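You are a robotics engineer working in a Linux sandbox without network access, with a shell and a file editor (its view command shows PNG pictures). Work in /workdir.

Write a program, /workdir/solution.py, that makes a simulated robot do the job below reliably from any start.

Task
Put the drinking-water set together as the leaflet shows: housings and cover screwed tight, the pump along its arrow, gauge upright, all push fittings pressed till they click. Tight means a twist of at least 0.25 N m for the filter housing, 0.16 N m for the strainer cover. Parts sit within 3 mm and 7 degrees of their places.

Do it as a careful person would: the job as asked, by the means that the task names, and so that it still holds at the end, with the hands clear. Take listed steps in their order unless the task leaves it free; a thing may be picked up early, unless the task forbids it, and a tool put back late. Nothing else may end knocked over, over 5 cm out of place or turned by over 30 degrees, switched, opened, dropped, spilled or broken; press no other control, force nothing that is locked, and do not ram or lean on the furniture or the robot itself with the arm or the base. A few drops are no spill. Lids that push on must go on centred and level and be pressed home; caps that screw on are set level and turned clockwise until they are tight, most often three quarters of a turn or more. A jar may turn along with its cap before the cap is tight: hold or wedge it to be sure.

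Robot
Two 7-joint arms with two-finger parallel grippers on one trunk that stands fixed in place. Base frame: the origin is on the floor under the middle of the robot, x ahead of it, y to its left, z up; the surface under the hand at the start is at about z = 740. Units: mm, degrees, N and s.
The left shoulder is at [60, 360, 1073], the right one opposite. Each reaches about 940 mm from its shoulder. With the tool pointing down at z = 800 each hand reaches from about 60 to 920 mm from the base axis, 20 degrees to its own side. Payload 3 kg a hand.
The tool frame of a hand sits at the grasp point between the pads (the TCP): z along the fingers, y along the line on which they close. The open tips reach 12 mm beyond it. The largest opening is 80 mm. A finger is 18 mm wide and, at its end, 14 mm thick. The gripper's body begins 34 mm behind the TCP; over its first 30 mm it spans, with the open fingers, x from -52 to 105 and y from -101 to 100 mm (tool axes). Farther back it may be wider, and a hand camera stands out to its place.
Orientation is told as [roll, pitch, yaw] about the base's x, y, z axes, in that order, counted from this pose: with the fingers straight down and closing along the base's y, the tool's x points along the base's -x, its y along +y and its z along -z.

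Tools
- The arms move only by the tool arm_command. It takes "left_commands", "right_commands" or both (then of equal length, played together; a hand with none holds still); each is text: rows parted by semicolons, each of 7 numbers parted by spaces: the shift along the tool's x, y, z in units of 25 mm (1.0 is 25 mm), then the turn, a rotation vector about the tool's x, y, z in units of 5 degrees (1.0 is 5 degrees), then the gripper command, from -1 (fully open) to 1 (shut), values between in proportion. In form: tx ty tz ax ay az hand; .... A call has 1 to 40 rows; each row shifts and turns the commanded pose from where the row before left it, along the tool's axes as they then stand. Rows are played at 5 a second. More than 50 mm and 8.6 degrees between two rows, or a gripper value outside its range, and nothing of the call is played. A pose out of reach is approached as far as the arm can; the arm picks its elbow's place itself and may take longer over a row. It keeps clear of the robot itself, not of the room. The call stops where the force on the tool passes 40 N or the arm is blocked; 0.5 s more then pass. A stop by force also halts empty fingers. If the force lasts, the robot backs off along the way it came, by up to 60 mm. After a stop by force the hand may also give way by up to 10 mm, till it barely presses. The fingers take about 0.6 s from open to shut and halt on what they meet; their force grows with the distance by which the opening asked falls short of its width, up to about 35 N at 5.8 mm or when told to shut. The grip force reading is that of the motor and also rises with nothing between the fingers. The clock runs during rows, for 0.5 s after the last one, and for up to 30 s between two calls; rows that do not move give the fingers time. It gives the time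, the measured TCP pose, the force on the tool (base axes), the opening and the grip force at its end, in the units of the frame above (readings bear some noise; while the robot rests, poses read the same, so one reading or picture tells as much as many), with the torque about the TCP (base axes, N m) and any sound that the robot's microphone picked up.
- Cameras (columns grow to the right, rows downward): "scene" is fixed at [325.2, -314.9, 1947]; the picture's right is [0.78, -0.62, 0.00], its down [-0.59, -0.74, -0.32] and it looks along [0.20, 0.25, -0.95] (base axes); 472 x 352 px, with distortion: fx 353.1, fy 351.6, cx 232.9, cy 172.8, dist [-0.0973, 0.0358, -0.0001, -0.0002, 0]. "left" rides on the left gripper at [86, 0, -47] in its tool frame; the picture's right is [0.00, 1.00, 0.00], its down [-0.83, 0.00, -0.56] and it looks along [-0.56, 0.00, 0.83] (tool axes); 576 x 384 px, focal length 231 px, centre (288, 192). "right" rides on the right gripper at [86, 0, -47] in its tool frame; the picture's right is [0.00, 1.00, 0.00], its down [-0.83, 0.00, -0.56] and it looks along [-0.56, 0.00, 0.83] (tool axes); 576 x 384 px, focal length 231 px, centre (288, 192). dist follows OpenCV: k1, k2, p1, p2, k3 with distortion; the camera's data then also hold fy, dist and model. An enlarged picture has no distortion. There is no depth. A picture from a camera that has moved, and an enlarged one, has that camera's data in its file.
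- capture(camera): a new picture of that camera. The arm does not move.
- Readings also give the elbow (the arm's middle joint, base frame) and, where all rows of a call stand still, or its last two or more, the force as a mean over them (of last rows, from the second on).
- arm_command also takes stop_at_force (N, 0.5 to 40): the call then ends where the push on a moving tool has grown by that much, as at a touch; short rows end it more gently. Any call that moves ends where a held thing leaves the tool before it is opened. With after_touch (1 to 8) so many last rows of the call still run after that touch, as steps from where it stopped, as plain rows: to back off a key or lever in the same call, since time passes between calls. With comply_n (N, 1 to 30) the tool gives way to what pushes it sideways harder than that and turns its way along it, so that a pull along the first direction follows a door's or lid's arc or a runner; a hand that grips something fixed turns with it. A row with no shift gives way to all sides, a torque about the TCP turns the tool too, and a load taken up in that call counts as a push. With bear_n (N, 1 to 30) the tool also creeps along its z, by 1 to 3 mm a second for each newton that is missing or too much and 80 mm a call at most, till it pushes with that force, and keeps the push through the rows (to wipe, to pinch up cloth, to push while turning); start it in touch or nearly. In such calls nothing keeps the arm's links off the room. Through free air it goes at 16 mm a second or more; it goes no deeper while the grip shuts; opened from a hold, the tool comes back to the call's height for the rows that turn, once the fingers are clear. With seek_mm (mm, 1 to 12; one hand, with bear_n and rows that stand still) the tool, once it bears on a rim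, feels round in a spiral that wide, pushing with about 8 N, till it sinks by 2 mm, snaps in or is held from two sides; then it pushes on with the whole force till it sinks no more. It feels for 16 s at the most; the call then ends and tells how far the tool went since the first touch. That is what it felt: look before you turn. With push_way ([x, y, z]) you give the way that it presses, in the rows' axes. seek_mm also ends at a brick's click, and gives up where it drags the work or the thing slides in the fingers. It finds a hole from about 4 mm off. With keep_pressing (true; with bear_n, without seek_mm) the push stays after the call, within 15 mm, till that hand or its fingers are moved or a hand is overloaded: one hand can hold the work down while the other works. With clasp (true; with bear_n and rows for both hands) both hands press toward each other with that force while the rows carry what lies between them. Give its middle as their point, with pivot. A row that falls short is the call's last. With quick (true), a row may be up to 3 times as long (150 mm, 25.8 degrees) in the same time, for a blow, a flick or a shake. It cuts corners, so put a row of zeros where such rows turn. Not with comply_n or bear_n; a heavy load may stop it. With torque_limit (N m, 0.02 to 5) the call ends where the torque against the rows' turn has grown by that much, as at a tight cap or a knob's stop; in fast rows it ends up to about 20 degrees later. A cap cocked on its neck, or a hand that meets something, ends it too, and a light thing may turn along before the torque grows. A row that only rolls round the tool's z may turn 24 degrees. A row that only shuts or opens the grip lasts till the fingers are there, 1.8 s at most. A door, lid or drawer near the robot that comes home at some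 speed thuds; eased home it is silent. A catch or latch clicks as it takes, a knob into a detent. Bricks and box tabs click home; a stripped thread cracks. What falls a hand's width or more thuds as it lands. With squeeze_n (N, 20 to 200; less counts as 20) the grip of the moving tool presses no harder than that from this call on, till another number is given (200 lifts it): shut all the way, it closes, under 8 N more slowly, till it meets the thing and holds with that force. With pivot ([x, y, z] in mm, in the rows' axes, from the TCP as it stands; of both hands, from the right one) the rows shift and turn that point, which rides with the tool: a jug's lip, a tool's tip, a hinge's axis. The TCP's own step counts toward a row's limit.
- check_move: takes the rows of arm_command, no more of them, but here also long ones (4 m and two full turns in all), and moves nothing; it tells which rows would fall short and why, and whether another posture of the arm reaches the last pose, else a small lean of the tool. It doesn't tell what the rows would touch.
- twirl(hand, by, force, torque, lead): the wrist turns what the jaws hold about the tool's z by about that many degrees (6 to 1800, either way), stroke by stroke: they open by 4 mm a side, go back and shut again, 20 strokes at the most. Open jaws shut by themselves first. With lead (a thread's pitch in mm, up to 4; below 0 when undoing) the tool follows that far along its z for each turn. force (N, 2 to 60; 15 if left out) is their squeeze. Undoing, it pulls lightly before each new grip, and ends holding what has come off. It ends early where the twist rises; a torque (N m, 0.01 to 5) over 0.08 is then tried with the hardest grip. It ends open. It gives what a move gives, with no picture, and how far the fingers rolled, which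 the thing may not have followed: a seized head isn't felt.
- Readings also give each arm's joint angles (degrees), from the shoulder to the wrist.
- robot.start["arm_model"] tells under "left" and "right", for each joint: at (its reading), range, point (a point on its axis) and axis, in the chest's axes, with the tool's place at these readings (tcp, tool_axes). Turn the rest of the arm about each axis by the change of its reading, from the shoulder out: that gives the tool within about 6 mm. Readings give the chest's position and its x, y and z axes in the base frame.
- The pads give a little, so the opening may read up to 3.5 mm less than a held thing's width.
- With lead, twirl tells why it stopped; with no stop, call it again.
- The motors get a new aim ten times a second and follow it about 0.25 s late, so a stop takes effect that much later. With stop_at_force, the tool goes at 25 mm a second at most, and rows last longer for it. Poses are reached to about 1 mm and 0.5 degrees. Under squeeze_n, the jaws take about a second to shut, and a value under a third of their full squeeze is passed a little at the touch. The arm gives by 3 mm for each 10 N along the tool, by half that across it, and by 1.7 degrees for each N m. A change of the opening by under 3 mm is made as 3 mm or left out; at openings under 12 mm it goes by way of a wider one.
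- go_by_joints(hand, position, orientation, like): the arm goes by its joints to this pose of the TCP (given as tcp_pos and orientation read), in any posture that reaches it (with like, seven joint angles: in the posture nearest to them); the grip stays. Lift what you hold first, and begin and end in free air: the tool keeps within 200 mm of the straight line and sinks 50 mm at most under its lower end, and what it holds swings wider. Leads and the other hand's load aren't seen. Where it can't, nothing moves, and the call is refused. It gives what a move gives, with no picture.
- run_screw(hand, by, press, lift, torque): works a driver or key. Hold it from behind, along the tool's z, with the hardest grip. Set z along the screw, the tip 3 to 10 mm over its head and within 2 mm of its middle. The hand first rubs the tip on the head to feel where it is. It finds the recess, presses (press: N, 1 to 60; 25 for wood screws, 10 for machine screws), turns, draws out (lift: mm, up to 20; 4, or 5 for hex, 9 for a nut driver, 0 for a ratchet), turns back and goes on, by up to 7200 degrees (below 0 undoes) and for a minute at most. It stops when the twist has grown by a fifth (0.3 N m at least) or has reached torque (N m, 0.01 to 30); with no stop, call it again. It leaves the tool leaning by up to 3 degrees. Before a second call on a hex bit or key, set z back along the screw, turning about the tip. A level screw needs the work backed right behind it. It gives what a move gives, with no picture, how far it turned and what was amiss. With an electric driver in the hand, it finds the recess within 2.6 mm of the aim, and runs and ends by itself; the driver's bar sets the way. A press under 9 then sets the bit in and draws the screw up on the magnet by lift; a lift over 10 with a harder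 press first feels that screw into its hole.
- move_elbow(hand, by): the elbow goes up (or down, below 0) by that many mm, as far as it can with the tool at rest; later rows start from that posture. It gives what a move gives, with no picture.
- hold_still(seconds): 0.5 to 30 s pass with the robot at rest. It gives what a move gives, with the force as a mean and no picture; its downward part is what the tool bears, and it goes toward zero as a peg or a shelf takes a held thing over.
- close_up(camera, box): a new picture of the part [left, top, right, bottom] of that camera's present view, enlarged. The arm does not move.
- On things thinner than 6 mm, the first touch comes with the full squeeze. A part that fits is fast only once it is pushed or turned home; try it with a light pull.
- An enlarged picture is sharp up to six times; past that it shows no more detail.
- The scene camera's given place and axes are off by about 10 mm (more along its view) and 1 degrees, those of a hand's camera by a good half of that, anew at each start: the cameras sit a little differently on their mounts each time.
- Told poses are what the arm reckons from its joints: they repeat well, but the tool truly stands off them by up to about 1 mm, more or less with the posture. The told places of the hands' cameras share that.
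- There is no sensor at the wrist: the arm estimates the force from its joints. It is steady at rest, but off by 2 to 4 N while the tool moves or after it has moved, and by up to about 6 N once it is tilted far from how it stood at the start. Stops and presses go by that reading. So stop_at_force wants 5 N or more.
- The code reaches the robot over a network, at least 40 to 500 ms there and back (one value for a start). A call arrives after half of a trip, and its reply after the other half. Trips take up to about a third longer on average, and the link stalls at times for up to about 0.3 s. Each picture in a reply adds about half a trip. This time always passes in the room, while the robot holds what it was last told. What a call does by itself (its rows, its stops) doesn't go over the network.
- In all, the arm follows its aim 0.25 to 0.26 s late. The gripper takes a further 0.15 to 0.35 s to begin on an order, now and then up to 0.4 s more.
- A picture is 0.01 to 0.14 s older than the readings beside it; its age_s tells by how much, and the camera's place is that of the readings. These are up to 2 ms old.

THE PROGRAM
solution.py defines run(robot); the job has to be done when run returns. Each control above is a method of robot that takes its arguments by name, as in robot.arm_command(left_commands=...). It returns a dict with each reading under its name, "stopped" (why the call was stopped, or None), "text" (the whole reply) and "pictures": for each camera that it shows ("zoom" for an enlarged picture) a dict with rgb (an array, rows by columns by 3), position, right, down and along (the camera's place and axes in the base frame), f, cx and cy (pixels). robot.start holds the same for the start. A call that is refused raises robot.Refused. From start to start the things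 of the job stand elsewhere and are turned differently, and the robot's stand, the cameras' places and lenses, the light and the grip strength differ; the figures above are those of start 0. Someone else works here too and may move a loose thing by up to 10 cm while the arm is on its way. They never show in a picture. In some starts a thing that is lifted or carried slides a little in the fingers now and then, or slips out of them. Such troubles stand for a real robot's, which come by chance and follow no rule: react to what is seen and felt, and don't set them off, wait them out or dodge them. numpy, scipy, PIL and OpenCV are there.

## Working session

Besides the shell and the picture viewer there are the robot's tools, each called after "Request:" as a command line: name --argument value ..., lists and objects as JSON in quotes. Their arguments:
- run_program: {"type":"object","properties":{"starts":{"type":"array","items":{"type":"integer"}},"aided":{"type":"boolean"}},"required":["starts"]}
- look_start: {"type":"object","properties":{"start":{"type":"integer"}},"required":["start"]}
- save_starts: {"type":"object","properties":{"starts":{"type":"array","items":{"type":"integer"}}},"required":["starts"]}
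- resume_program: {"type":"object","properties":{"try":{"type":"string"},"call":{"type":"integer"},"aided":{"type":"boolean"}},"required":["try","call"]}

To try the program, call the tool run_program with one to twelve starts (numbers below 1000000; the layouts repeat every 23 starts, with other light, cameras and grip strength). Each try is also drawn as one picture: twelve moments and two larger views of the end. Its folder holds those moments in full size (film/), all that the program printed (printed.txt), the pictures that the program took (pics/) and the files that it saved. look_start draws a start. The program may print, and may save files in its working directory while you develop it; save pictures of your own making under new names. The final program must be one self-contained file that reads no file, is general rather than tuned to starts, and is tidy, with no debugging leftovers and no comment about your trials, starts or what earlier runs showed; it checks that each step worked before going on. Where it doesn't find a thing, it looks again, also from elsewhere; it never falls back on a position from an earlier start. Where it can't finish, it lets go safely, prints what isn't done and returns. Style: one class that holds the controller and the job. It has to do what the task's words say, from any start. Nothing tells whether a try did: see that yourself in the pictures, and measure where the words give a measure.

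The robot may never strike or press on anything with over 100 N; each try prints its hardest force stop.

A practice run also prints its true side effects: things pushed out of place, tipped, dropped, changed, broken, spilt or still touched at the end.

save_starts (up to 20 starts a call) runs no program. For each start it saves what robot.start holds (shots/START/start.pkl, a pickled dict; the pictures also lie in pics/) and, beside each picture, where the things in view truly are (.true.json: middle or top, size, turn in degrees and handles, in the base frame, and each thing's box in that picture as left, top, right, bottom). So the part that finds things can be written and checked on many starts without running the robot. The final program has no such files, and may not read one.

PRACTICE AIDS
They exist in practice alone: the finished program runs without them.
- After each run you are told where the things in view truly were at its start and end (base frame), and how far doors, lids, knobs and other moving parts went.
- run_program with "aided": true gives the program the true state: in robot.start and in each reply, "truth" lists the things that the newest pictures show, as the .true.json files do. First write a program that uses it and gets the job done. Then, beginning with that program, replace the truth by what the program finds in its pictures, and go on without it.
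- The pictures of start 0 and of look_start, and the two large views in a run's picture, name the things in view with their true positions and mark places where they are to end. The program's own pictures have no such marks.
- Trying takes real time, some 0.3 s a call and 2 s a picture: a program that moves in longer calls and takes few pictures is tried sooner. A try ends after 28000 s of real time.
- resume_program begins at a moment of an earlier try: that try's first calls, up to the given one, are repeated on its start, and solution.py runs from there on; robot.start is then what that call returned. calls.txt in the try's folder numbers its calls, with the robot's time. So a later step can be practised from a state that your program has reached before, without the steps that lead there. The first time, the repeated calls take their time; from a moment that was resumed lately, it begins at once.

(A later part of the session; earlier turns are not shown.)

Request:
run_program --starts '[244,245,246,247,248,249,250,251,252,253,254,255]'

```text
start 244: the program ran to its end; ended at 1770 s after 862 calls; force stops 0; side effects: none; picture: runs/098_start244/film.png
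truly, at the start (base frame, mm): seal ring middle [501.0, 312.0, 750.0], turned -71.0 degrees; white cartridge middle [872.0, 300.0, 775.0], turned 76.0 degrees; seal ring middle [586.0, 342.0, 750.0], turned -71.0 degrees; black cartridge middle [824.0, 54.0, 775.0], turned -50.0 degrees; seal ring middle [671.0, 372.0, 750.0], turned -71.0 degrees; orange cartridge middle [564.0, 202.0, 775.0], turned -70.0 degrees; strainer mesh middle [683.0, 191.0, 757.0], turned -42.0 degrees; filter housing middle [834.0, -464.0, 768.0], turned -54.0 degrees; filter housing middle [698.0, -404.0, 768.0], turned 92.0 degrees; filter housing middle [845.0, 423.0, 768.0], turned -109.0 degrees; strainer cover middle [496.0, -3.0, 760.0], turned -150.0 degrees; water pump middle [955.0, -329.0, 765.0], turned -95.0 degrees; link pipe middle [455.0, -96.0, 748.0], turned 170.0 degrees; blue hose tail middle [660.0, -272.0, 749.0], turned 75.0 degrees; link pipe middle [760.0, -285.0, 748.0], turned -33.0 degrees; green hose tail middle [471.0, -485.0, 749.0], turned 79.0 degrees
truly, at the end (base frame, mm): seal ring middle [711.0, -51.0, 766.0], turned -155.0 degrees; white cartridge middle [713.0, 38.0, 819.0], turned 108.0 degrees; seal ring middle [712.0, 38.0, 766.0], turned -169.0 degrees; black cartridge middle [713.0, -50.0, 819.0], turned -36.0 degrees; seal ring middle [711.0, -138.0, 766.0], turned 53.0 degrees; orange cartridge middle [713.0, -138.0, 819.0], turned 139.0 degrees; strainer mesh middle [625.0, 88.0, 795.0], turned -47.0 degrees; filter housing middle [712.0, -138.0, 821.0], turned -79.0 degrees; filter housing middle [712.0, -50.0, 821.0], turned -56.0 degrees; filter housing middle [712.0, 38.0, 821.0], turned 86.0 degrees; strainer cover middle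 [625.0, 87.0, 792.0], turned 91.0 degrees; water pump middle [625.0, -50.0, 789.0], turned -90.0 degrees; link pipe middle [625.0, 5.0, 820.0], turned 90.0 degrees; blue hose tail middle [712.0, 102.0, 794.0], turned -143.0 degrees; link pipe middle [625.0, -105.0, 820.0], turned 90.0 degrees; green hose tail middle [712.0, -202.0, 794.0], turned -163.0 degrees
seal ring: in place
seal ring: in place
the seal ring has slipped out
looking for the seal ring
seal ring: in place
white cartridge: in place
black cartridge: in place
orange cartridge: in place
filter housing: in place
filter housing: in place
filter housing: in place
strainer mesh: in place
strainer cover: in place
pump: in place
link pipe: in place
link pipe: in place
blue hose tail: in place
green hose tail: in place
gauge: in place
the set is together

start 245: the program ran to its end; ended at 1686 s after 863 calls; force stops 0; side effects: none; picture: runs/098_start245/film.png
truly, at the start (base frame, mm): seal ring middle [597.0, 455.0, 750.0], turned -77.0 degrees; white cartridge middle [846.0, 254.0, 775.0], turned 23.0 degrees; seal ring middle [685.0, 475.0, 750.0], turned -77.0 degrees; black cartridge middle [473.0, 546.0, 775.0], turned -147.0 degrees; seal ring middle [773.0, 495.0, 750.0], turned -77.0 degrees; orange cartridge middle [639.0, 369.0, 775.0], turned -151.0 degrees; strainer mesh middle [848.0, 435.0, 757.0], turned -8.0 degrees; filter housing middle [517.0, -71.0, 768.0], turned -156.0 degrees; filter housing middle [837.0, -5.0, 768.0], turned -95.0 degrees; filter housing middle [881.0, 363.0, 768.0], turned -135.0 degrees; strainer cover middle [714.0, 314.0, 760.0], turned -26.0 degrees; water pump middle [665.0, -455.0, 765.0], turned -130.0 degrees; link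 pipe middle [814.0, -380.0, 748.0], turned -107.0 degrees; blue hose tail middle [819.0, -119.0, 749.0], turned -25.0 degrees; link pipe middle [729.0, -166.0, 749.0], turned 170.0 degrees; pressure gauge middle [758.0, -273.0, 760.0], turned 66.0 degrees
truly, at the end (base frame, mm): seal ring middle [762.0, 51.0, 766.0], turned -34.0 degrees; white cartridge middle [762.0, 139.0, 819.0], turned 62.0 degrees; seal ring middle [763.0, -39.0, 766.0], turned 64.0 degrees; black cartridge middle [762.0, 51.0, 819.0], turned 61.0 degrees; seal ring middle [762.0, 138.0, 766.0], turned -153.0 degrees; orange cartridge middle [762.0, -38.0, 819.0], turned 43.0 degrees; filter housing middle [762.0, 50.0, 821.0], turned -134.0 degrees; filter housing middle [762.0, 138.0, 821.0], turned 53.0 degrees; filter housing middle [762.0, -38.0, 821.0], turned -103.0 degrees; water pump middle [675.0, 50.0, 789.0], turned -90.0 degrees; link pipe middle [675.0, 105.0, 820.0], turned 90.0 degrees; blue hose tail middle [762.0, 202.0, 794.0], turned -16.0 degrees; link pipe middle [675.0, -6.0, 820.0], turned 90.0 degrees; green hose tail middle [762.0, -102.0, 794.0], turned 168.0 degrees; pressure gauge middle [675.0, -90.0, 790.0], turned -90.0 degrees
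seal ring: in place
seal ring: in place
seal ring: in place
white cartridge: in place
black cartridge: in place
orange cartridge: in place
filter housing: in place
filter housing: in place
filter housing: in place
strainer mesh: in place
strainer cover: in place
pump: in place
link pipe: in place
looking for the link pipe
link pipe: in place
blue hose tail: in place
green hose tail: in place
gauge: in place
the set is together

start 246: the program ran to its end; ended at 1760 s after 926 calls; force stops 0; side effects: none; picture: runs/098_start246/film.png
truly, at the start (base frame, mm): seal ring middle [565.0, 355.0, 750.0], turned -90.0 degrees; white cartridge middle [541.0, 425.0, 775.0], turned -101.0 degrees; seal ring middle [655.0, 355.0, 750.0], turned -90.0 degrees; black cartridge middle [443.0, -27.0, 775.0], turned 78.0 degrees; seal ring middle [745.0, 355.0, 750.0], turned -90.0 degrees; orange cartridge middle [618.0, 190.0, 775.0], turned 137.0 degrees; strainer mesh middle [824.0, 418.0, 757.0], turned -65.0 degrees; filter housing middle [798.0, -320.0, 768.0], turned -67.0 degrees; filter housing middle [924.0, -421.0, 768.0], turned 76.0 degrees; filter housing middle [815.0, 272.0, 768.0], turned -19.0 degrees; strainer cover middle [489.0, 170.0, 760.0], turned -82.0 degrees; water pump middle [407.0, -158.0, 765.0], turned -90.0 degrees; link pipe middle [409.0, -374.0, 748.0], turned 103.0 degrees; blue hose tail middle [536.0, -2.0, 749.0], turned -170.0 degrees; link pipe middle [686.0, -395.0, 748.0], turned -18.0 degrees; green hose tail middle [508.0, -292.0, 749.0], turned 25.0 degrees
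truly, at the end (base frame, mm): seal ring middle [713.0, -50.0, 766.0], turned 114.0 degrees; white cartridge middle [711.0, 38.0, 819.0], turned -133.0 degrees; seal ring middle [712.0, -137.0, 766.0], turned 68.0 degrees; black cartridge middle [713.0, -50.0, 819.0], turned -22.0 degrees; seal ring middle [712.0, 37.0, 766.0], turned -160.0 degrees; orange cartridge middle [712.0, -138.0, 819.0], turned -25.0 degrees; strainer mesh middle [625.0, 87.0, 795.0], turned -97.0 degrees; filter housing middle [712.0, -50.0, 821.0], turned -61.0 degrees; filter housing middle [712.0, -138.0, 821.0], turned -100.0 degrees; filter housing middle [712.0, 38.0, 821.0], turned -120.0 degrees; strainer cover middle [625.0, 87.0, 792.0], turned 144.0 degrees; water pump middle [625.0, -50.0, 789.0], turned -90.0 degrees; link pipe middle [625.0, 5.0, 820.0], turned 90.0 degrees; blue hose tail middle [712.0, 102.0, 794.0], turned 32.0 degrees; link pipe middle [625.0, -106.0, 820.0], turned 90.0 degrees; green hose tail middle [712.0, -202.0, 794.0], turned 146.0 degrees
seal ring: in place
seal ring: in place
seal ring: in place
white cartridge: in place
black cartridge: in place
orange cartridge: in place
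the arm was stopped: stopped in row 6 (left hand): the held thing left the tool; the commanded pose is now the measured one
looking for the filter housing
filter housing: in place
filter housing: in place
filter housing: in place
strainer mesh: in place
the strainer cover has slipped out
looking for the strainer cover
strainer cover: in place
pump: in place
link pipe: in place
link pipe: in place
blue hose tail: in place
the green hose tail has slipped out
looking for the green hose tail
green hose tail: in place
gauge: in place
the set is together

start 247: the program ran to its end; ended at 1604 s after 870 calls; force stops 1, the hardest at 40 N; side effects: none; picture: runs/098_start247/film.png
truly, at the start (base frame, mm): seal ring middle [557.0, 268.0, 750.0], turned -95.0 degrees; white cartridge middle [462.0, 19.0, 775.0], turned -175.0 degrees; seal ring middle [646.0, 260.0, 750.0], turned -95.0 degrees; black cartridge middle [469.0, 233.0, 775.0], turned 10.0 degrees; seal ring middle [736.0, 252.0, 750.0], turned -95.0 degrees; orange cartridge middle [532.0, -146.0, 775.0], turned -179.0 degrees; strainer mesh middle [403.0, 42.0, 757.0], turned -111.0 degrees; filter housing middle [958.0, -408.0, 768.0], turned -21.0 degrees; filter housing middle [800.0, -633.0, 768.0], turned -39.0 degrees; filter housing middle [590.0, 147.0, 768.0], turned -168.0 degrees; strainer cover middle [736.0, 369.0, 760.0], turned -149.0 degrees; water pump middle [760.0, -426.0, 765.0], turned 169.0 degrees; link pipe middle [461.0, -364.0, 748.0], turned 170.0 degrees; blue hose tail middle [469.0, -486.0, 749.0], turned -91.0 degrees; link pipe middle [685.0, -562.0, 748.0], turned 139.0 degrees; green hose tail middle [455.0, -148.0, 749.0], turned -59.0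 degrees
truly, at the end (base frame, mm): seal ring middle [712.0, -239.0, 766.0], turned 165.0 degrees; white cartridge middle [712.0, -62.0, 819.0], turned 90.0 degrees; seal ring middle [712.0, -151.0, 766.0], turned 66.0 degrees; black cartridge middle [713.0, -150.0, 819.0], turned -141.0 degrees; seal ring middle [712.0, -62.0, 766.0], turned -159.0 degrees; orange cartridge middle [712.0, -238.0, 819.0], turned 150.0 degrees; strainer mesh middle [626.0, -13.0, 795.0], turned -100.0 degrees; filter housing middle [712.0, -238.0, 821.0], turned -91.0 degrees; filter housing middle [712.0, -150.0, 821.0], turned -61.0 degrees; filter housing middle [712.0, -62.0, 821.0], turned 87.0 degrees; strainer cover middle [625.0, -13.0, 792.0], turned -71.0 degrees; water pump middle [625.0, -150.0, 789.0], turned -90.0 degrees; link pipe middle [625.0, -94.0, 820.0], turned 90.0 degrees; blue hose tail middle [712.0, 2.0, 794.0], turned -16.0 degrees; link pipe middle [625.0, -205.0, 820.0], turned 90.0 degrees; green hose tail middle [712.0, -302.0, 794.0], turned -164.0 degrees
seal ring: in place
seal ring: in place
seal ring: in place
white cartridge: in place
black cartridge: in place
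orange cartridge: in place
filter housing: in place
filter housing: in place
filter housing: in place
strainer mesh: in place
looking for the strainer cover
strainer cover: in place
pump: in place
link pipe: in place
link pipe: in place
blue hose tail: in place
green hose tail: in place
gauge: in place
the set is together

start 248: the program ran to its end; ended at 1622 s after 913 calls; force stops 0; side effects: none; picture: runs/098_start248/film.png
truly, at the start (base frame, mm): seal ring middle [529.0, 300.0, 750.0], turned -103.0 degrees; white cartridge middle [720.0, 431.0, 775.0], turned 85.0 degrees; seal ring middle [617.0, 279.0, 750.0], turned -103.0 degrees; black cartridge middle [367.0, 158.0, 775.0], turned -157.0 degrees; seal ring middle [704.0, 258.0, 750.0], turned -103.0 degrees; orange cartridge middle [932.0, 355.0, 775.0], turned 107.0 degrees; strainer mesh middle [503.0, 99.0, 757.0], turned -11.0 degrees; filter housing middle [540.0, -202.0, 768.0], turned -94.0 degrees; filter housing middle [866.0, -531.0, 768.0], turned -39.0 degrees; filter housing middle [802.0, 18.0, 768.0], turned -91.0 degrees; strainer cover middle [803.0, 236.0, 760.0], turned -12.0 degrees; water pump middle [748.0, -441.0, 765.0], turned -119.0 degrees; link pipe middle [351.0, -381.0, 748.0], turned 137.0 degrees; blue hose tail middle [788.0, -276.0, 749.0], turned -86.0 degrees; link pipe middle [654.0, -572.0, 748.0], turned -18.0 degrees; green hose tail middle [466.0, -349.0, 749.0], turned 76.0 degrees
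truly, at the end (base frame, mm): seal ring middle [713.0, -50.0, 766.0], turned -179.0 degrees; white cartridge middle [712.0, 38.0, 819.0], turned 56.0 degrees; seal ring middle [712.0, -139.0, 766.0], turned 62.0 degrees; black cartridge middle [713.0, -50.0, 819.0], turned 101.0 degrees; seal ring middle [712.0, 38.0, 766.0], turned -167.0 degrees; orange cartridge middle [713.0, -138.0, 819.0], turned 101.0 degrees; strainer mesh middle [625.0, 87.0, 795.0], turned -3.0 degrees; filter housing middle [712.0, -138.0, 821.0], turned -68.0 degrees; filter housing middle [712.0, 38.0, 821.0], turned -137.0 degrees; filter housing middle [712.0, -50.0, 822.0], turned -147.0 degrees; strainer cover middle [625.0, 87.0, 792.0], turned 90.0 degrees; water pump middle [625.0, -50.0, 789.0], turned -90.0 degrees; link pipe middle [625.0, 5.0, 820.0], turned 90.0 degrees; blue hose tail middle [712.0, 102.0, 794.0], turned -14.0 degrees; link pipe middle [625.0, -106.0, 820.0], turned 90.0 degrees; green hose tail middle [712.0, -202.0, 794.0], turned -158.0 degrees
seal ring: in place
seal ring: in place
seal ring: in place
white cartridge: in place
black cartridge: in place
orange cartridge: in place
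filter housing: in place
filter housing: in place
the arm was stopped: stopped in row 6 (left hand): the held thing left the tool; the commanded pose is now the measured one
looking for the filter housing
filter housing: in place
strainer mesh: in place
strainer cover: in place
pump: in place
link pipe: in place
link pipe: in place
blue hose tail: in place
green hose tail: in place
looking for the gauge
the gauge sits badly in the fingers
looking for the gauge
gauge: in place
the set is together

start 249: the program ran to its end; ended at 1450 s after 715 calls; force stops 0; side effects: none; picture: runs/098_start249/film.png
truly, at the start (base frame, mm): seal ring middle [575.0, 188.0, 750.0], turned -94.0 degrees; white cartridge middle [778.0, -179.0, 775.0], turned 65.0 degrees; seal ring middle [665.0, 182.0, 750.0], turned -94.0 degrees; black cartridge middle [479.0, 207.0, 775.0], turned 172.0 degrees; seal ring middle [755.0, 177.0, 750.0], turned -94.0 degrees; orange cartridge middle [481.0, -149.0, 775.0], turned 53.0 degrees; strainer mesh middle [734.0, 76.0, 757.0], turned 101.0 degrees; filter housing middle [784.0, -432.0, 768.0], turned 156.0 degrees; filter housing middle [740.0, -671.0, 768.0], turned -73.0 degrees; filter housing middle [434.0, -30.0, 768.0], turned 173.0 degrees; strainer cover middle [709.0, 12.0, 760.0], turned 123.0 degrees; water pump middle [695.0, -552.0, 765.0], turned -85.0 degrees; link pipe middle [471.0, -371.0, 748.0], turned 149.0 degrees; blue hose tail middle [652.0, -442.0, 752.0], turned -77.0 degrees; link pipe middle [443.0, -586.0, 748.0], turned 75.0 degrees; green hose tail middle [808.0, -373.0, 749.0], turned -13.0 degrees
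truly, at the end (base frame, mm): seal ring middle [712.0, -338.0, 766.0], turned 148.0 degrees; white cartridge middle [712.0, -162.0, 819.0], turned 105.0 degrees; seal ring middle [712.0, -163.0, 766.0], turned -141.0 degrees; black cartridge middle [712.0, -250.0, 819.0], turned 111.0 degrees; seal ring middle [713.0, -251.0, 766.0], turned -123.0 degrees; orange cartridge middle [712.0, -338.0, 819.0], turned 48.0 degrees; strainer mesh middle [625.0, -113.0, 795.0], turned -2.0 degrees; filter housing middle [712.0, -250.0, 821.0], turned -58.0 degrees; filter housing middle [712.0, -338.0, 821.0], turned -80.0 degrees; filter housing middle [712.0, -162.0, 821.0], turned -64.0 degrees; strainer cover middle [625.0, -113.0, 792.0], turned 179.0 degrees; water pump middle [625.0, -250.0, 789.0], turned -90.0 degrees; link pipe middle [471.0, -371.0, 748.0], turned 149.0 degrees; blue hose tail middle [623.0, -443.0, 749.0], turned -108.0 degrees; link pipe middle [464.0, -7.0, 748.0], turned -68.0 degrees; green hose tail middle [812.0, -375.0, 749.0], turned -2.0 degrees
looking for the blue hose tail
looking for the blue hose tail
seal ring: in place
seal ring: in place
seal ring: in place
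white cartridge: in place
looking for the black cartridge
black cartridge: in place
orange cartridge: in place
filter housing: in place
filter housing: in place
filter housing: in place
strainer mesh: in place
the arm was stopped: stopped in row 6 (right hand): the held thing left the tool; the commanded pose is now the measured one
looking for the strainer cover
strainer cover: in place
pump: in place
the link pipe sits badly in the fingers
stopped: the arm was stopped: stopped (right hand): the held thing left the tool; the commanded pose is now the measured one
not done: link pipe, link pipe, blue hose tail, green hose tail, gauge

start 250: the program ran to its end; ended at 1763 s after 938 calls; force stops 0; side effects: none; picture: runs/098_start250/film.png
truly, at the start (base frame, mm): seal ring middle [598.0, 443.0, 750.0], turned -99.0 degrees; white cartridge middle [840.0, 259.0, 775.0], turned -34.0 degrees; seal ring middle [687.0, 430.0, 750.0], turned -99.0 degrees; black cartridge middle [530.0, 292.0, 775.0], turned 115.0 degrees; seal ring middle [776.0, 417.0, 750.0], turned -99.0 degrees; orange cartridge middle [854.0, 123.0, 775.0], turned -101.0 degrees; strainer mesh middle [404.0, 347.0, 757.0], turned -16.0 degrees; filter housing middle [446.0, -282.0, 768.0], turned 140.0 degrees; filter housing middle [812.0, -47.0, 768.0], turned -118.0 degrees; filter housing middle [644.0, 548.0, 768.0], turned 179.0 degrees; strainer cover middle [472.0, 218.0, 760.0], turned 164.0 degrees; water pump middle [744.0, -243.0, 765.0], turned 8.0 degrees; link pipe middle [437.0, -55.0, 748.0], turned -5.0 degrees; blue hose tail middle [656.0, -224.0, 749.0], turned -90.0 degrees; link pipe middle [884.0, -401.0, 748.0], turned 149.0 degrees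; green hose tail middle [487.0, -126.0, 749.0], turned -177.0 degrees
truly, at the end (base frame, mm): seal ring middle [713.0, 89.0, 766.0], turned -57.0 degrees; white cartridge middle [712.0, 88.0, 819.0], turned -27.0 degrees; seal ring middle [712.0, -1.0, 766.0], turned -148.0 degrees; black cartridge middle [712.0, 0.0, 819.0], turned 89.0 degrees; seal ring middle [712.0, -89.0, 766.0], turned -158.0 degrees; orange cartridge middle [713.0, -88.0, 819.0], turned -96.0 degrees; strainer mesh middle [625.0, 137.0, 795.0], turned -66.0 degrees; filter housing middle [712.0, 88.0, 821.0], turned -137.0 degrees; filter housing middle [712.0, -88.0, 821.0], turned 12.0 degrees; filter housing middle [712.0, 0.0, 821.0], turned -136.0 degrees; strainer cover middle [625.0, 137.0, 792.0], turned -53.0 degrees; water pump middle [625.0, 0.0, 789.0], turned -90.0 degrees; link pipe middle [625.0, 55.0, 820.0], turned 90.0 degrees; blue hose tail middle [712.0, 152.0, 794.0], turned -15.0 degrees; link pipe middle [625.0, -55.0, 820.0], turned 90.0 degrees; green hose tail middle [712.0, -152.0, 794.0], turned -165.0 degrees
the arm was stopped: stopped in row 3 (right hand): the held thing left the tool; the commanded pose is now the measured one
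looking for the filter housing
seal ring: in place
the arm was stopped: stopped in row 3 (left hand): the held thing left the tool; the commanded pose is now the measured one
looking for the seal ring
seal ring: in place
seal ring: in place
the arm was stopped: stopped (left hand): the held thing left the tool; the commanded pose is now the measured one
looking for the white cartridge
white cartridge: in place
black cartridge: in place
orange cartridge: in place
filter housing: in place
filter housing: in place
filter housing: in place
strainer mesh: in place
looking for the strainer cover
strainer cover: in place
pump: in place
link pipe: in place
link pipe: in place
blue hose tail: in place
green hose tail: in place
gauge: in place
the set is together

start 251: the program ran to its end; ended at 1657 s after 884 calls; force stops 0; side effects: none; picture: runs/098_start251/film.png
truly, at the start (base frame, mm): seal ring middle [567.0, 323.0, 750.0], turned -94.0 degrees; white cartridge middle [467.0, 44.0, 775.0], turned 52.0 degrees; seal ring middle [656.0, 316.0, 750.0], turned -94.0 degrees; black cartridge middle [796.0, 79.0, 775.0], turned 82.0 degrees; seal ring middle [746.0, 309.0, 750.0], turned -94.0 degrees; orange cartridge middle [797.0, 190.0, 775.0], turned 73.0 degrees; strainer mesh middle [589.0, 165.0, 757.0], turned -54.0 degrees; filter housing middle [838.0, -347.0, 768.0], turned -78.0 degrees; filter housing middle [659.0, -557.0, 768.0], turned -21.0 degrees; filter housing middle [896.0, 262.0, 768.0], turned -141.0 degrees; strainer cover middle [787.0, -33.0, 760.0], turned 11.0 degrees; water pump middle [732.0, -343.0, 765.0], turned -137.0 degrees; link pipe middle [465.0, -116.0, 748.0], turned 9.0 degrees; blue hose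 tail middle [553.0, -83.0, 749.0], turned -32.0 degrees; link pipe middle [381.0, -192.0, 748.0], turned -148.0 degrees; green hose tail middle [746.0, -462.0, 749.0], turned 159.0 degrees
truly, at the end (base frame, mm): seal ring middle [712.0, -50.0, 766.0], turned -159.0 degrees; white cartridge middle [712.0, 38.0, 819.0], turned 75.0 degrees; seal ring middle [711.0, -139.0, 766.0], turned 53.0 degrees; black cartridge middle [713.0, -50.0, 819.0], turned 52.0 degrees; seal ring middle [712.0, 37.0, 766.0], turned -139.0 degrees; orange cartridge middle [713.0, -138.0, 819.0], turned 12.0 degrees; strainer mesh middle [626.0, 87.0, 795.0], turned -39.0 degrees; filter housing middle [712.0, -50.0, 821.0], turned -72.0 degrees; filter housing middle [712.0, 38.0, 821.0], turned -135.0 degrees; filter housing middle [712.0, -138.0, 821.0], turned -50.0 degrees; strainer cover middle [625.0, 87.0, 792.0], turned 97.0 degrees; water pump middle [625.0, -50.0, 789.0], turned -90.0 degrees; link pipe middle [625.0, -106.0, 820.0], turned 90.0 degrees; blue hose tail middle [712.0, 102.0, 794.0], turned -17.0 degrees; link pipe middle [625.0, 5.0, 820.0], turned 90.0 degrees; green hose tail middle [712.0, -202.0, 794.0], turned -167.0 degrees
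seal ring: in place
seal ring: in place
seal ring: in place
white cartridge: in place
black cartridge: in place
orange cartridge: in place
filter housing: in place
filter housing: in place
the arm was stopped: stopped in row 11 (left hand): the held thing left the tool; the commanded pose is now the measured one
looking for the filter housing
filter housing: in place
strainer mesh: in place
strainer cover: in place
pump: in place
link pipe: in place
link pipe: in place
blue hose tail: in place
green hose tail: in place
gauge: in place
the set is together

start 252: the program ran to its end; ended at 1787 s after 978 calls; force stops 0; side effects: none; picture: runs/098_start252/film.png
truly, at the start (base frame, mm): seal ring middle [569.0, 283.0, 750.0], turned -99.0 degrees; white cartridge middle [591.0, 69.0, 775.0], turned -102.0 degrees; seal ring middle [658.0, 268.0, 750.0], turned -99.0 degrees; black cartridge middle [657.0, 353.0, 775.0], turned 21.0 degrees; seal ring middle [747.0, 254.0, 750.0], turned -99.0 degrees; orange cartridge middle [535.0, -104.0, 775.0], turned -86.0 degrees; strainer mesh middle [581.0, -25.0, 757.0], turned 2.0 degrees; filter housing middle [773.0, -496.0, 768.0], turned -104.0 degrees; filter housing middle [953.0, -494.0, 768.0], turned 12.0 degrees; filter housing middle [920.0, 216.0, 768.0], turned -176.0 degrees; strainer cover middle [875.0, -72.0, 760.0], turned 7.0 degrees; water pump middle [834.0, -392.0, 765.0], turned 37.0 degrees; link pipe middle [854.0, -225.0, 748.0], turned -64.0 degrees; blue hose tail middle [416.0, -404.0, 749.0], turned 67.0 degrees; link pipe middle [617.0, -312.0, 748.0], turned -78.0 degrees; green hose tail middle [491.0, -454.0, 749.0], turned -144.0 degrees
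truly, at the end (base frame, mm): seal ring middle [763.0, -238.0, 766.0], turned -149.0 degrees; white cartridge middle [761.0, -62.0, 819.0], turned -140.0 degrees; seal ring middle [761.0, -151.0, 766.0], turned 42.0 degrees; black cartridge middle [762.0, -150.0, 819.0], turned -144.0 degrees; seal ring middle [762.0, -62.0, 766.0], turned 58.0 degrees; orange cartridge middle [762.0, -238.0, 819.0], turned -123.0 degrees; strainer mesh middle [676.0, -13.0, 795.0], turned 2.0 degrees; filter housing middle [762.0, -150.0, 821.0], turned -122.0 degrees; filter housing middle [762.0, -62.0, 821.0], turned -122.0 degrees; filter housing middle [762.0, -238.0, 821.0], turned -98.0 degrees; strainer cover middle [675.0, -13.0, 792.0], turned 158.0 degrees; water pump middle [675.0, -150.0, 789.0], turned -90.0 degrees; link pipe middle [675.0, -94.0, 820.0], turned 90.0 degrees; blue hose tail middle [762.0, 2.0, 794.0], turned 2.0 degrees; link pipe middle [675.0, -206.0, 820.0], turned 90.0 degrees; green hose tail middle [762.0, -302.0, 794.0], turned -173.0 degrees
looking for the strainer cover
seal ring: in place
seal ring: in place
seal ring: in place
white cartridge: in place
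black cartridge: in place
orange cartridge: in place
filter housing: in place
filter housing: in place
filter housing: in place
strainer mesh: in place
strainer cover: in place
pump: in place
link pipe: in place
link pipe: in place
blue hose tail: in place
green hose tail: in place
gauge: in place
the set is together

start 253: the program ran to its end; ended at 1548 s after 860 calls; force stops 0; side effects: none; picture: runs/098_start253/film.png
truly, at the start (base frame, mm): seal ring middle [522.0, 329.0, 750.0], turned -96.0 degrees; white cartridge middle [604.0, 225.0, 775.0], turned -85.0 degrees; seal ring middle [612.0, 319.0, 750.0], turned -96.0 degrees; black cartridge middle [384.0, 249.0, 775.0], turned -12.0 degrees; seal ring middle [701.0, 309.0, 750.0], turned -96.0 degrees; orange cartridge middle [819.0, 322.0, 775.0], turned -74.0 degrees; strainer mesh middle [583.0, 463.0, 757.0], turned 6.0 degrees; filter housing middle [918.0, -346.0, 768.0], turned 166.0 degrees; filter housing middle [815.0, -208.0, 768.0], turned -89.0 degrees; filter housing middle [466.0, 149.0, 768.0], turned 35.0 degrees; strainer cover middle [528.0, -16.0, 760.0], turned -29.0 degrees; water pump middle [715.0, -421.0, 765.0], turned -146.0 degrees; link pipe middle [449.0, -337.0, 748.0], turned -78.0 degrees; blue hose tail middle [456.0, -80.0, 749.0], turned 45.0 degrees; link pipe middle [890.0, -476.0, 748.0], turned 110.0 degrees; green hose tail middle [817.0, -488.0, 749.0], turned 60.0 degrees
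truly, at the end (base frame, mm): seal ring middle [712.0, 37.0, 766.0], turned -175.0 degrees; white cartridge middle [711.0, 38.0, 819.0], turned -92.0 degrees; seal ring middle [712.0, -50.0, 766.0], turned 122.0 degrees; black cartridge middle [712.0, -50.0, 819.0], turned -162.0 degrees; seal ring middle [712.0, -138.0, 766.0], turned 60.0 degrees; orange cartridge middle [713.0, -138.0, 819.0], turned -150.0 degrees; filter housing middle [712.0, -138.0, 821.0], turned -88.0 degrees; filter housing middle [712.0, -50.0, 821.0], turned -67.0 degrees; filter housing middle [712.0, 38.0, 821.0], turned 74.0 degrees; strainer cover middle [625.0, 87.0, 792.0], turned 89.0 degrees; water pump middle [625.0, -50.0, 789.0], turned -90.0 degrees; link pipe middle [625.0, 5.0, 820.0], turned 90.0 degrees; blue hose tail middle [712.0, 102.0, 794.0], turned -15.0 degrees; link pipe middle [625.0, -106.0, 820.0], turned 90.0 degrees; green hose tail middle [712.0, -202.0, 794.0], turned -163.0 degrees; pressure gauge middle [625.0, -190.0, 790.0], turned -89.0 degrees
seal ring: in place
seal ring: in place
seal ring: in place
white cartridge: in place
black cartridge: in place
orange cartridge: in place
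filter housing: in place
filter housing: in place
filter housing: in place
strainer mesh: in place
strainer cover: in place
pump: in place
link pipe: in place
link pipe: in place
blue hose tail: in place
green hose tail: in place
gauge: in place
the set is together

start 254: the program ran to its end; ended at 1437 s after 796 calls; force stops 0; side effects: none; picture: runs/098_start254/film.png
truly, at the start (base frame, mm): seal ring middle [564.0, 360.0, 750.0], turned -104.0 degrees; white cartridge middle [521.0, -33.0, 775.0], turned -39.0 degrees; seal ring middle [651.0, 338.0, 750.0], turned -104.0 degrees; black cartridge middle [657.0, 172.0, 775.0], turned -168.0 degrees; seal ring middle [738.0, 315.0, 750.0], turned -104.0 degrees; orange cartridge middle [523.0, 68.0, 775.0], turned 119.0 degrees; strainer mesh middle [827.0, 278.0, 757.0], turned 40.0 degrees; filter housing middle [797.0, -226.0, 768.0], turned 49.0 degrees; filter housing middle [740.0, -538.0, 768.0], turned 88.0 degrees; filter housing middle [764.0, 163.0, 768.0], turned -162.0 degrees; strainer cover middle [575.0, 204.0, 760.0], turned -115.0 degrees; water pump middle [851.0, -485.0, 765.0], turned -174.0 degrees; link pipe middle [514.0, -238.0, 748.0], turned 122.0 degrees; blue hose tail middle [806.0, -332.0, 749.0], turned -98.0 degrees; link pipe middle [702.0, -404.0, 748.0], turned 16.0 degrees; green hose tail middle [437.0, -349.0, 749.0], turned 107.0 degrees
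truly, at the end (base frame, mm): seal ring middle [712.0, -188.0, 766.0], turned 50.0 degrees; white cartridge middle [711.0, -13.0, 819.0], turned -12.0 degrees; seal ring middle [712.0, -100.0, 766.0], turned 101.0 degrees; black cartridge middle [713.0, -101.0, 819.0], turned 57.0 degrees; seal ring middle [712.0, -12.0, 766.0], turned -168.0 degrees; orange cartridge middle [712.0, -187.0, 819.0], turned 93.0 degrees; strainer mesh middle [625.0, 37.0, 795.0], turned 15.0 degrees; filter housing middle [712.0, -188.0, 821.0], turned -89.0 degrees; filter housing middle [712.0, -12.0, 821.0], turned -61.0 degrees; filter housing middle [712.0, -100.0, 821.0], turned -152.0 degrees; strainer cover middle [625.0, 37.0, 792.0], turned 89.0 degrees; water pump middle [625.0, -100.0, 789.0], turned -90.0 degrees; link pipe middle [625.0, -156.0, 820.0], turned 90.0 degrees; blue hose tail middle [712.0, 52.0, 794.0], turned -10.0 degrees; link pipe middle [625.0, -45.0, 820.0], turned 90.0 degrees; green hose tail middle [712.0, -252.0, 794.0], turned -165.0 degrees
seal ring: in place
seal ring: in place
seal ring: in place
white cartridge: in place
black cartridge: in place
orange cartridge: in place
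filter housing: in place
looking for the filter housing
filter housing: in place
filter housing: in place
strainer mesh: in place
strainer cover: in place
pump: in place
link pipe: in place
link pipe: in place
blue hose tail: in place
green hose tail: in place
gauge: in place
the set is together

start 255: the program ran to its end; ended at 1569 s after 827 calls; force stops 0; side effects: none; picture: runs/098_start255/film.png
truly, at the start (base frame, mm): seal ring middle [632.0, 368.0, 750.0], turned -84.0 degrees; white cartridge middle [418.0, 268.0, 775.0], turned -25.0 degrees; seal ring middle [721.0, 377.0, 750.0], turned -84.0 degrees; black cartridge middle [513.0, 27.0, 775.0], turned -31.0 degrees; seal ring middle [811.0, 386.0, 750.0], turned -84.0 degrees; orange cartridge middle [547.0, 213.0, 775.0], turned 63.0 degrees; strainer mesh middle [542.0, 97.0, 757.0], turned -147.0 degrees; filter housing middle [819.0, -36.0, 768.0], turned -147.0 degrees; filter housing middle [829.0, -244.0, 768.0], turned 55.0 degrees; filter housing middle [788.0, 212.0, 768.0], turned 46.0 degrees; strainer cover middle [785.0, 67.0, 760.0], turned -3.0 degrees; water pump middle [453.0, -173.0, 765.0], turned -152.0 degrees; link pipe middle [852.0, -377.0, 748.0], turned -113.0 degrees; blue hose tail middle [544.0, -225.0, 749.0], turned -48.0 degrees; link pipe middle [741.0, -389.0, 748.0], turned 137.0 degrees; green hose tail middle [426.0, -305.0, 749.0], turned 40.0 degrees
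truly, at the end (base frame, mm): seal ring middle [712.0, -138.0, 766.0], turned 56.0 degrees; white cartridge middle [713.0, 38.0, 819.0], turned -127.0 degrees; seal ring middle [712.0, 37.0, 766.0], turned -131.0 degrees; black cartridge middle [713.0, -50.0, 819.0], turned -123.0 degrees; seal ring middle [712.0, -49.0, 766.0], turned -169.0 degrees; orange cartridge middle [713.0, -138.0, 819.0], turned -79.0 degrees; strainer mesh middle [625.0, 86.0, 795.0], turned -63.0 degrees; filter housing middle [712.0, 38.0, 822.0], turned 85.0 degrees; filter housing middle [712.0, -50.0, 821.0], turned -81.0 degrees; filter housing middle [712.0, -138.0, 821.0], turned -167.0 degrees; strainer cover middle [625.0, 87.0, 792.0], turned 107.0 degrees; water pump middle [625.0, -50.0, 789.0], turned -90.0 degrees; link pipe middle [625.0, 5.0, 820.0], turned 90.0 degrees; blue hose tail middle [712.0, 102.0, 794.0], turned -18.0 degrees; link pipe middle [625.0, -106.0, 820.0], turned 90.0 degrees; green hose tail middle [712.0, -202.0, 794.0], turned -164.0 degrees
seal ring: in place
seal ring: in place
seal ring: in place
white cartridge: in place
black cartridge: in place
orange cartridge: in place
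filter housing: in place
looking for the filter housing
filter housing: in place
the arm was stopped: stopped in row 6 (left hand): the held thing left the tool; the commanded pose is now the measured one
looking for the filter housing
filter housing: in place
strainer mesh: in place
strainer cover: in place
pump: in place
link pipe: in place
link pipe: in place
blue hose tail: in place
green hose tail: in place
gauge: in place
the set is together
```

```bash
cd /workdir && md5sum solution.py && cat src/*.py | md5sum && grep -n "def " src/70_job.py && grep -n "def recover" -A60 src/70_job.py
```

```text
bdeed5b300e55086bd1f1b10fa477cc8  solution.py
bdeed5b300e55086bd1f1b10fa477cc8  -
13:    def __init__(self, robot):
22:    def call(self, control, **arguments):
28:    def read(self, name):
31:    def tool(self):
35:    def play(self, rows, **options):
43:    def line(self, tool, stride=30.0, **options):
46:    def travel(self, tool, stride, **options):
51:    def settle(self, tool):
56:    def bear_down(self, force, rows, **options):
60:    def jaws(self, opening, **options):
65:    def use(self, hand):
70:    def others(self, thing=None):
73:    def ease_out(self, height):
81:    def fly(self, tool, opening):
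92:    def get_to(self, tool, opening=None):
96:    def go(self, tool, opening=None):
100:    def follow(self, path, opening):
121:    def go_to_best(self, tools, opening, others, extras=0.0, above=0.0):
133:    def can_reach(self, tools, opening, others):
137:    def change_costs(self):
140:    def own_hand(self):
146:    def view_of(self, picture):
151:    def look(self):
154:    def zoom(self, point, reach, thing=None):
164:    def measure(self, thing, spread, strictness=1.0):
178:    def seat_error(self, view, step, thing):
186:    def overview(self, hand, middle):
202:    def look_round(self, point, count=2):
214:    def prepare(self, views, thing=None, askew=False):
226:    def locate_plate(self):
236:    def gauge_camera(self, hand, plate):
245:    def survey(self):
269:    def note(self, sort, frame):
279:    def best_match(self, views, thing, askew):
289:    def seek(self, thing):
313:    def note_found(self, thing, hit, views):
324:    def surfaced(self, sort, frame):
332:    def goal_of(self, step, height=None):
336:    def is_over(self, thing, step, distance):
342:    def built_before(self, step):
346:    def leg_for(self, thing, step, others, lay=False):
355:    def move_for(self, thing, step, others, lay=False):
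363:    def pluck_for(self, thing, step, others, lay=False):
368:    def move_aside(self, plan, thing, step, lay):
370:        def is_free_without(gone):
383:    def next_move(self, things, step, lay=False):
399:    def approach(self, move, opening):
413:    def shove(self, push):
429:    def pluck(self, move):
436:    def straddle(self, thing, tool):
450:    def take(self, leg):
470:    def is_empty(self):
473:    def check_hold(self):
489:    def replan_held(self, leg, lay):
499:    def bring(self, leg):
527:    def reconsider(self, leg, misses, short):
538:    def lower(self, tool, hover, feel=False):
551:    def slip_on(self, tool, hover, feel):
559:    def let_go(self, opening):
567:    def strip_off(self, held, tool):
582:    def clings(self, held):
590:    def rock(self, thing, angle):
596:    def set_down(self, shunned=()):
608:    def tuck(self, thing, step):
634:    def screw(self, thing, step):
656:    def wind(self, thing, step, top, stroke, turned):
658:        def start():
678:    def recentre(self, thing, top, opening):
691:    def press(self, thing, step):
709:    def push_home(self, tool):
720:    def carry_out(self, move):
736:    def recover(self, move):
749:    def clear_the_back(self):
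763:    def fetch(self, step):
784:    def fasten(self, thing, step):
798:    def has_strayed(self, thing, step):
803:    def mount(self, step):
814:    def withdraw(self):
824:    def run(self):
842:def run(robot):
736:    def recover(self, move):
737-        """Frees the hand after a mishap and looks for the thing; after a bump, also for the loose things near by."""
738-        place, bumped = self.tool()[:2, 3], "force" in str(self.now["stopped"])
739-        self.play(np.zeros((3, 6)))
740-        if self.held and self.check_hold():
741-            move.thing.doubts[move.mode] += 4
742-            self.set_down([place] * bumped)
743-        self.held = None
744-        self.seek(move.thing)
745-        for other in self.others(move.thing):
746-            if bumped and other.loose and norm(middle_of(other)[:2] - place) < 200:
747-                self.seek(other)
748-
749-    def clear_the_back(self):
750-        """Brings forward the parts that the growing set would shut in."""
751-        fixed, loose = ([thing for thing in self.others() if thing.loose == wanted] for wanted in (False, True))
752-        for thing in sorted(loose, key=lambda thing: -thing.sort.shape.reach):
753-            step = last_step(thing.sort)
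754-            later = fixed + self.built_before(step)
755-            for _ in range(7):
756-                if thing.lost or pick_cost(later, thing) < min(pick_cost(fixed, thing), 20) + 1.5:
757-                    break
758-                move = self.next_move([thing], step, lay=True)
759-                if move is None:
760-                    break
761-                self.carry_out(move)
762-
763-    def fetch(self, step):
764-        """Makes the next move toward a step; gives the part if it is then at its place.
765-
766-        A ring that has fallen round a head stays there.
767-        """
768-        things = [thing for thing in self.things if thing.sort.name == step.sort.name and thing.loose]
769-        if step.sort is RING:
770-            for thing in things:
771-                if self.is_over(thing, step, 5):
772-                    thing.frame = self.goal_of(step)
773-                    return thing
774-            heads = [other for other in STEPS if other.sort is RING]
775-            things = [thing for thing in things if not any(self.is_over(thing, head, 5) for head in heads)]
776-        for sought in [None] + things:
777-            if sought:
778-                self.seek(sought)
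779-            move = self.next_move([thing for thing in things if not thing.lost], step)
780-            if move:
781-                return move.thing if self.carry_out(move) else None
782-        raise RuntimeError(f"there is no way to fetch the {step.sort.name}")
783-
784-    def fasten(self, thing, step):
785-        """Makes a part fast that was let go at its place; tells whether it is, or gives None to have it taken again."""
786-        thing.sort = step.sort
787-        seat = thing.frame = shifted(thing.frame, (step.landing - step.release) * Z)
788-        if step.finish in (None, "press"):
789-            seen = self.measure(thing, (1.5, 1.5, 1.5, 1, 1, 2))
790-            if not is_near(seat, thing.frame, 4, 5) or (not seen and self.has_strayed(thing, step)):
791-                return None
792-        if step.finish is None:
793-            return not thing.lost
794-        if getattr(self, step.finish)(thing, step):
795-            return True
796-        return None if not thing.lost and self.has_strayed(thing, step) else False
```

```bash
cd /workdir && sed -n 1,145p src/70_job.py
```

```text
# ---------------------------------------------------------------- the controller and the job

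SEARCH_ORDER = [BOARD, RING, RING, RING, RACK, PUMP, *CARTRIDGES[1:], LINK, LINK, *TAILS, GAUGE, CARTRIDGES[0], MESH,
                HOUSING, HOUSING, HOUSING, COVER]
FIXTURES, BEARERS = [BASE.name, LEAFLET.name, BOARD.name], [BASE.name, BOARD.name, RACK.name]
# How far the hand is rocked, try by try, to free a pad that clings to a cup.
ROCKS = (0, 9, 14, 20)


class Assembler:
    """Works with one hand at a time while the other one is parked."""

    def __init__(self, robot):
        self.robot, self.now = robot, robot.start
        self.hand, self.held, self.clicks = None, None, 0
        self.openings = dict.fromkeys(HANDS, 80.0)
        self.mounts, self.plates = dict.fromkeys(HANDS, np.eye(4)), {}
        self.things, self.floor, self.bench = [], TABLE + 115, None

    # ------------------------------------------------------------ moving

    def call(self, control, **arguments):
        """Works a control and counts the clicks heard; tells why it was stopped, if it was."""
        self.now = getattr(self.robot, control)(**arguments)
        self.clicks += "snap" in str(self.now.get("heard"))
        return self.now["stopped"]

    def read(self, name):
        return np.array(self.now[f"{self.hand}_{name}"])

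    def tool(self):
        axes = Rotation.from_euler("xyz", self.read("orientation"), degrees=True).as_matrix()
        return pose(self.read("tcp_pos"), axes @ DOWN)

    def play(self, rows, **options):
        """Plays rows of shifts and turns with the grip as it is; tells why they were stopped, if they were."""
        rows = [[*row, 1 - self.openings[self.hand] / 40] for row in rows]
        for first in range(0, len(rows), 40):
            if self.call("arm_command", **{self.hand + "_commands": rows_text(rows[first:first + 40])}, **options):
                break
        return self.now["stopped"]

    def line(self, tool, stride=30.0, **options):
        return self.play(rows_through([self.tool(), tool], stride), **options)

    def travel(self, tool, stride, **options):
        """A straight move through free air."""
        if self.line(tool, stride, **options):
            raise RuntimeError(f"the arm was stopped: {self.now['stopped']}")

    def settle(self, tool):
        for _ in range(3):
            if is_near(tool, self.tool(), 0.5, 0.35) or self.line(tool):
                break

    def bear_down(self, force, rows, **options):
        """Pushes straight down for so many rows."""
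        return self.play(np.zeros((rows, 6)), bear_n=force, push_way=(-self.tool()[2, :3]).tolist(), **options)

    def jaws(self, opening, **options):
        if opening != self.openings[self.hand]:
            self.openings[self.hand] = opening
            self.play(np.zeros((2, 6)), **options)

    def use(self, hand):
        if self.hand not in (None, hand):
            self.go(PARKS[self.hand])
        self.hand = hand

    def others(self, thing=None):
        return [other for other in self.things if other is not thing and not other.lost]

    def ease_out(self, height):
        """Lifts the hand slowly out of a place in which it may be caught; a push that dies away is no stop."""
        tool = shifted(self.tool(), height * Z)
        if self.line(tool, 4, stop_at_force=20):
            if norm(self.read("force")) > 12:
                raise RuntimeError("the hand is caught")
            self.travel(tool, 4, stop_at_force=20)

    def fly(self, tool, opening):
        """Takes the tool up, over everything and down to a pose, if it can; up there the jaws go to the opening."""
        load = carry(inverse(self.held.grip), self.held.thing.sort.shape.hull) if self.held else np.zeros((0, 3))
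        maps = height_maps(self.others(self.held and self.held.thing), max(self.floor, TABLE + 62))
        openings = [self.read("grip_width")] + [opening] * (opening is not None)
        path = plan_route(maps, self.hand, self.read("joint angles"), tool, openings, load)
        arrived = path is not None and self.follow(path, opening)
        if arrived and not is_near(tool, self.tool(), 2, 1):
            self.travel(tool, 14)
        return arrived

    def get_to(self, tool, opening=None):
        """Goes to a pose, by a detour if need be; tells whether there was a way."""
        return self.fly(tool, opening) or (self.fly(WAYPOINTS[self.hand], opening) and self.fly(tool, opening))

    def go(self, tool, opening=None):
        if not self.get_to(tool, opening):
            raise RuntimeError("there is no way for the arm")

    def follow(self, path, opening):
        """Goes up to the start of a way and along it in nearly straight pieces; tells whether it got there."""
        tools, start = arm_at(self.hand, path).tool, 0
        rise = tools[0, 2, 3] - self.tool()[2, 3]
        if rise > 4:
            self.travel(shifted(self.tool(), rise * Z), 30)
        if opening is not None:
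            self.jaws(opening)
        for end in straight_pieces(tools[:, :3, 3]):
            angles = Rotation.from_matrix(tools[end, :3, :3] @ DOWN).as_euler("xyz", degrees=True)
            try:
                if self.call("go_by_joints", hand=self.hand, position=tools[end, :3, 3].tolist(),
                             orientation=angles.tolist(), like=path[end].tolist()):
                    raise RuntimeError(f"the arm was stopped: {self.now['stopped']}")
            except self.robot.Refused:
                self.play(rows_through([self.tool(), *tools[end:start:-3][::-1]], 30))
            if not is_near(tools[end], self.tool(), 12, 6):
                return False
            start = end
        return True

    def go_to_best(self, tools, opening, others, extras=0.0, above=0.0):
        """Goes, with the hand that it suits best, over the easiest of the tool poses; gives its number."""
        maps = height_maps(others, self.floor)
        costs = tool_costs(maps, tools, opening, opening) + extras + self.change_costs()[:, None]
        for _ in range(4 if np.isfinite(costs.min()) else 0):
            side, number = np.unravel_index(costs.argmin(), costs.shape)
            self.use(HANDS[side])
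            if self.get_to(shifted(tools[number], above * Z), None if self.held else opening):
                return number
            costs[side] += 2 + misgivings(tools, [tools[number]])
        raise RuntimeError("there is no room for the hand")

    def can_reach(self, tools, opening, others):
        """Which of the tool poses this hand can come down to."""
        return np.isfinite(tool_costs(height_maps(others, self.floor), tools, opening, opening)[HANDS.index(self.hand)])

    def change_costs(self):
        return np.array([0.0 if hand == self.hand else 0.8 for hand in HANDS])

    def own_hand(self):
        """Costs that rule out the other hand."""
        return np.array([[0.0 if hand == self.hand else np.inf] for hand in HANDS])

    # ------------------------------------------------------------ looking
```

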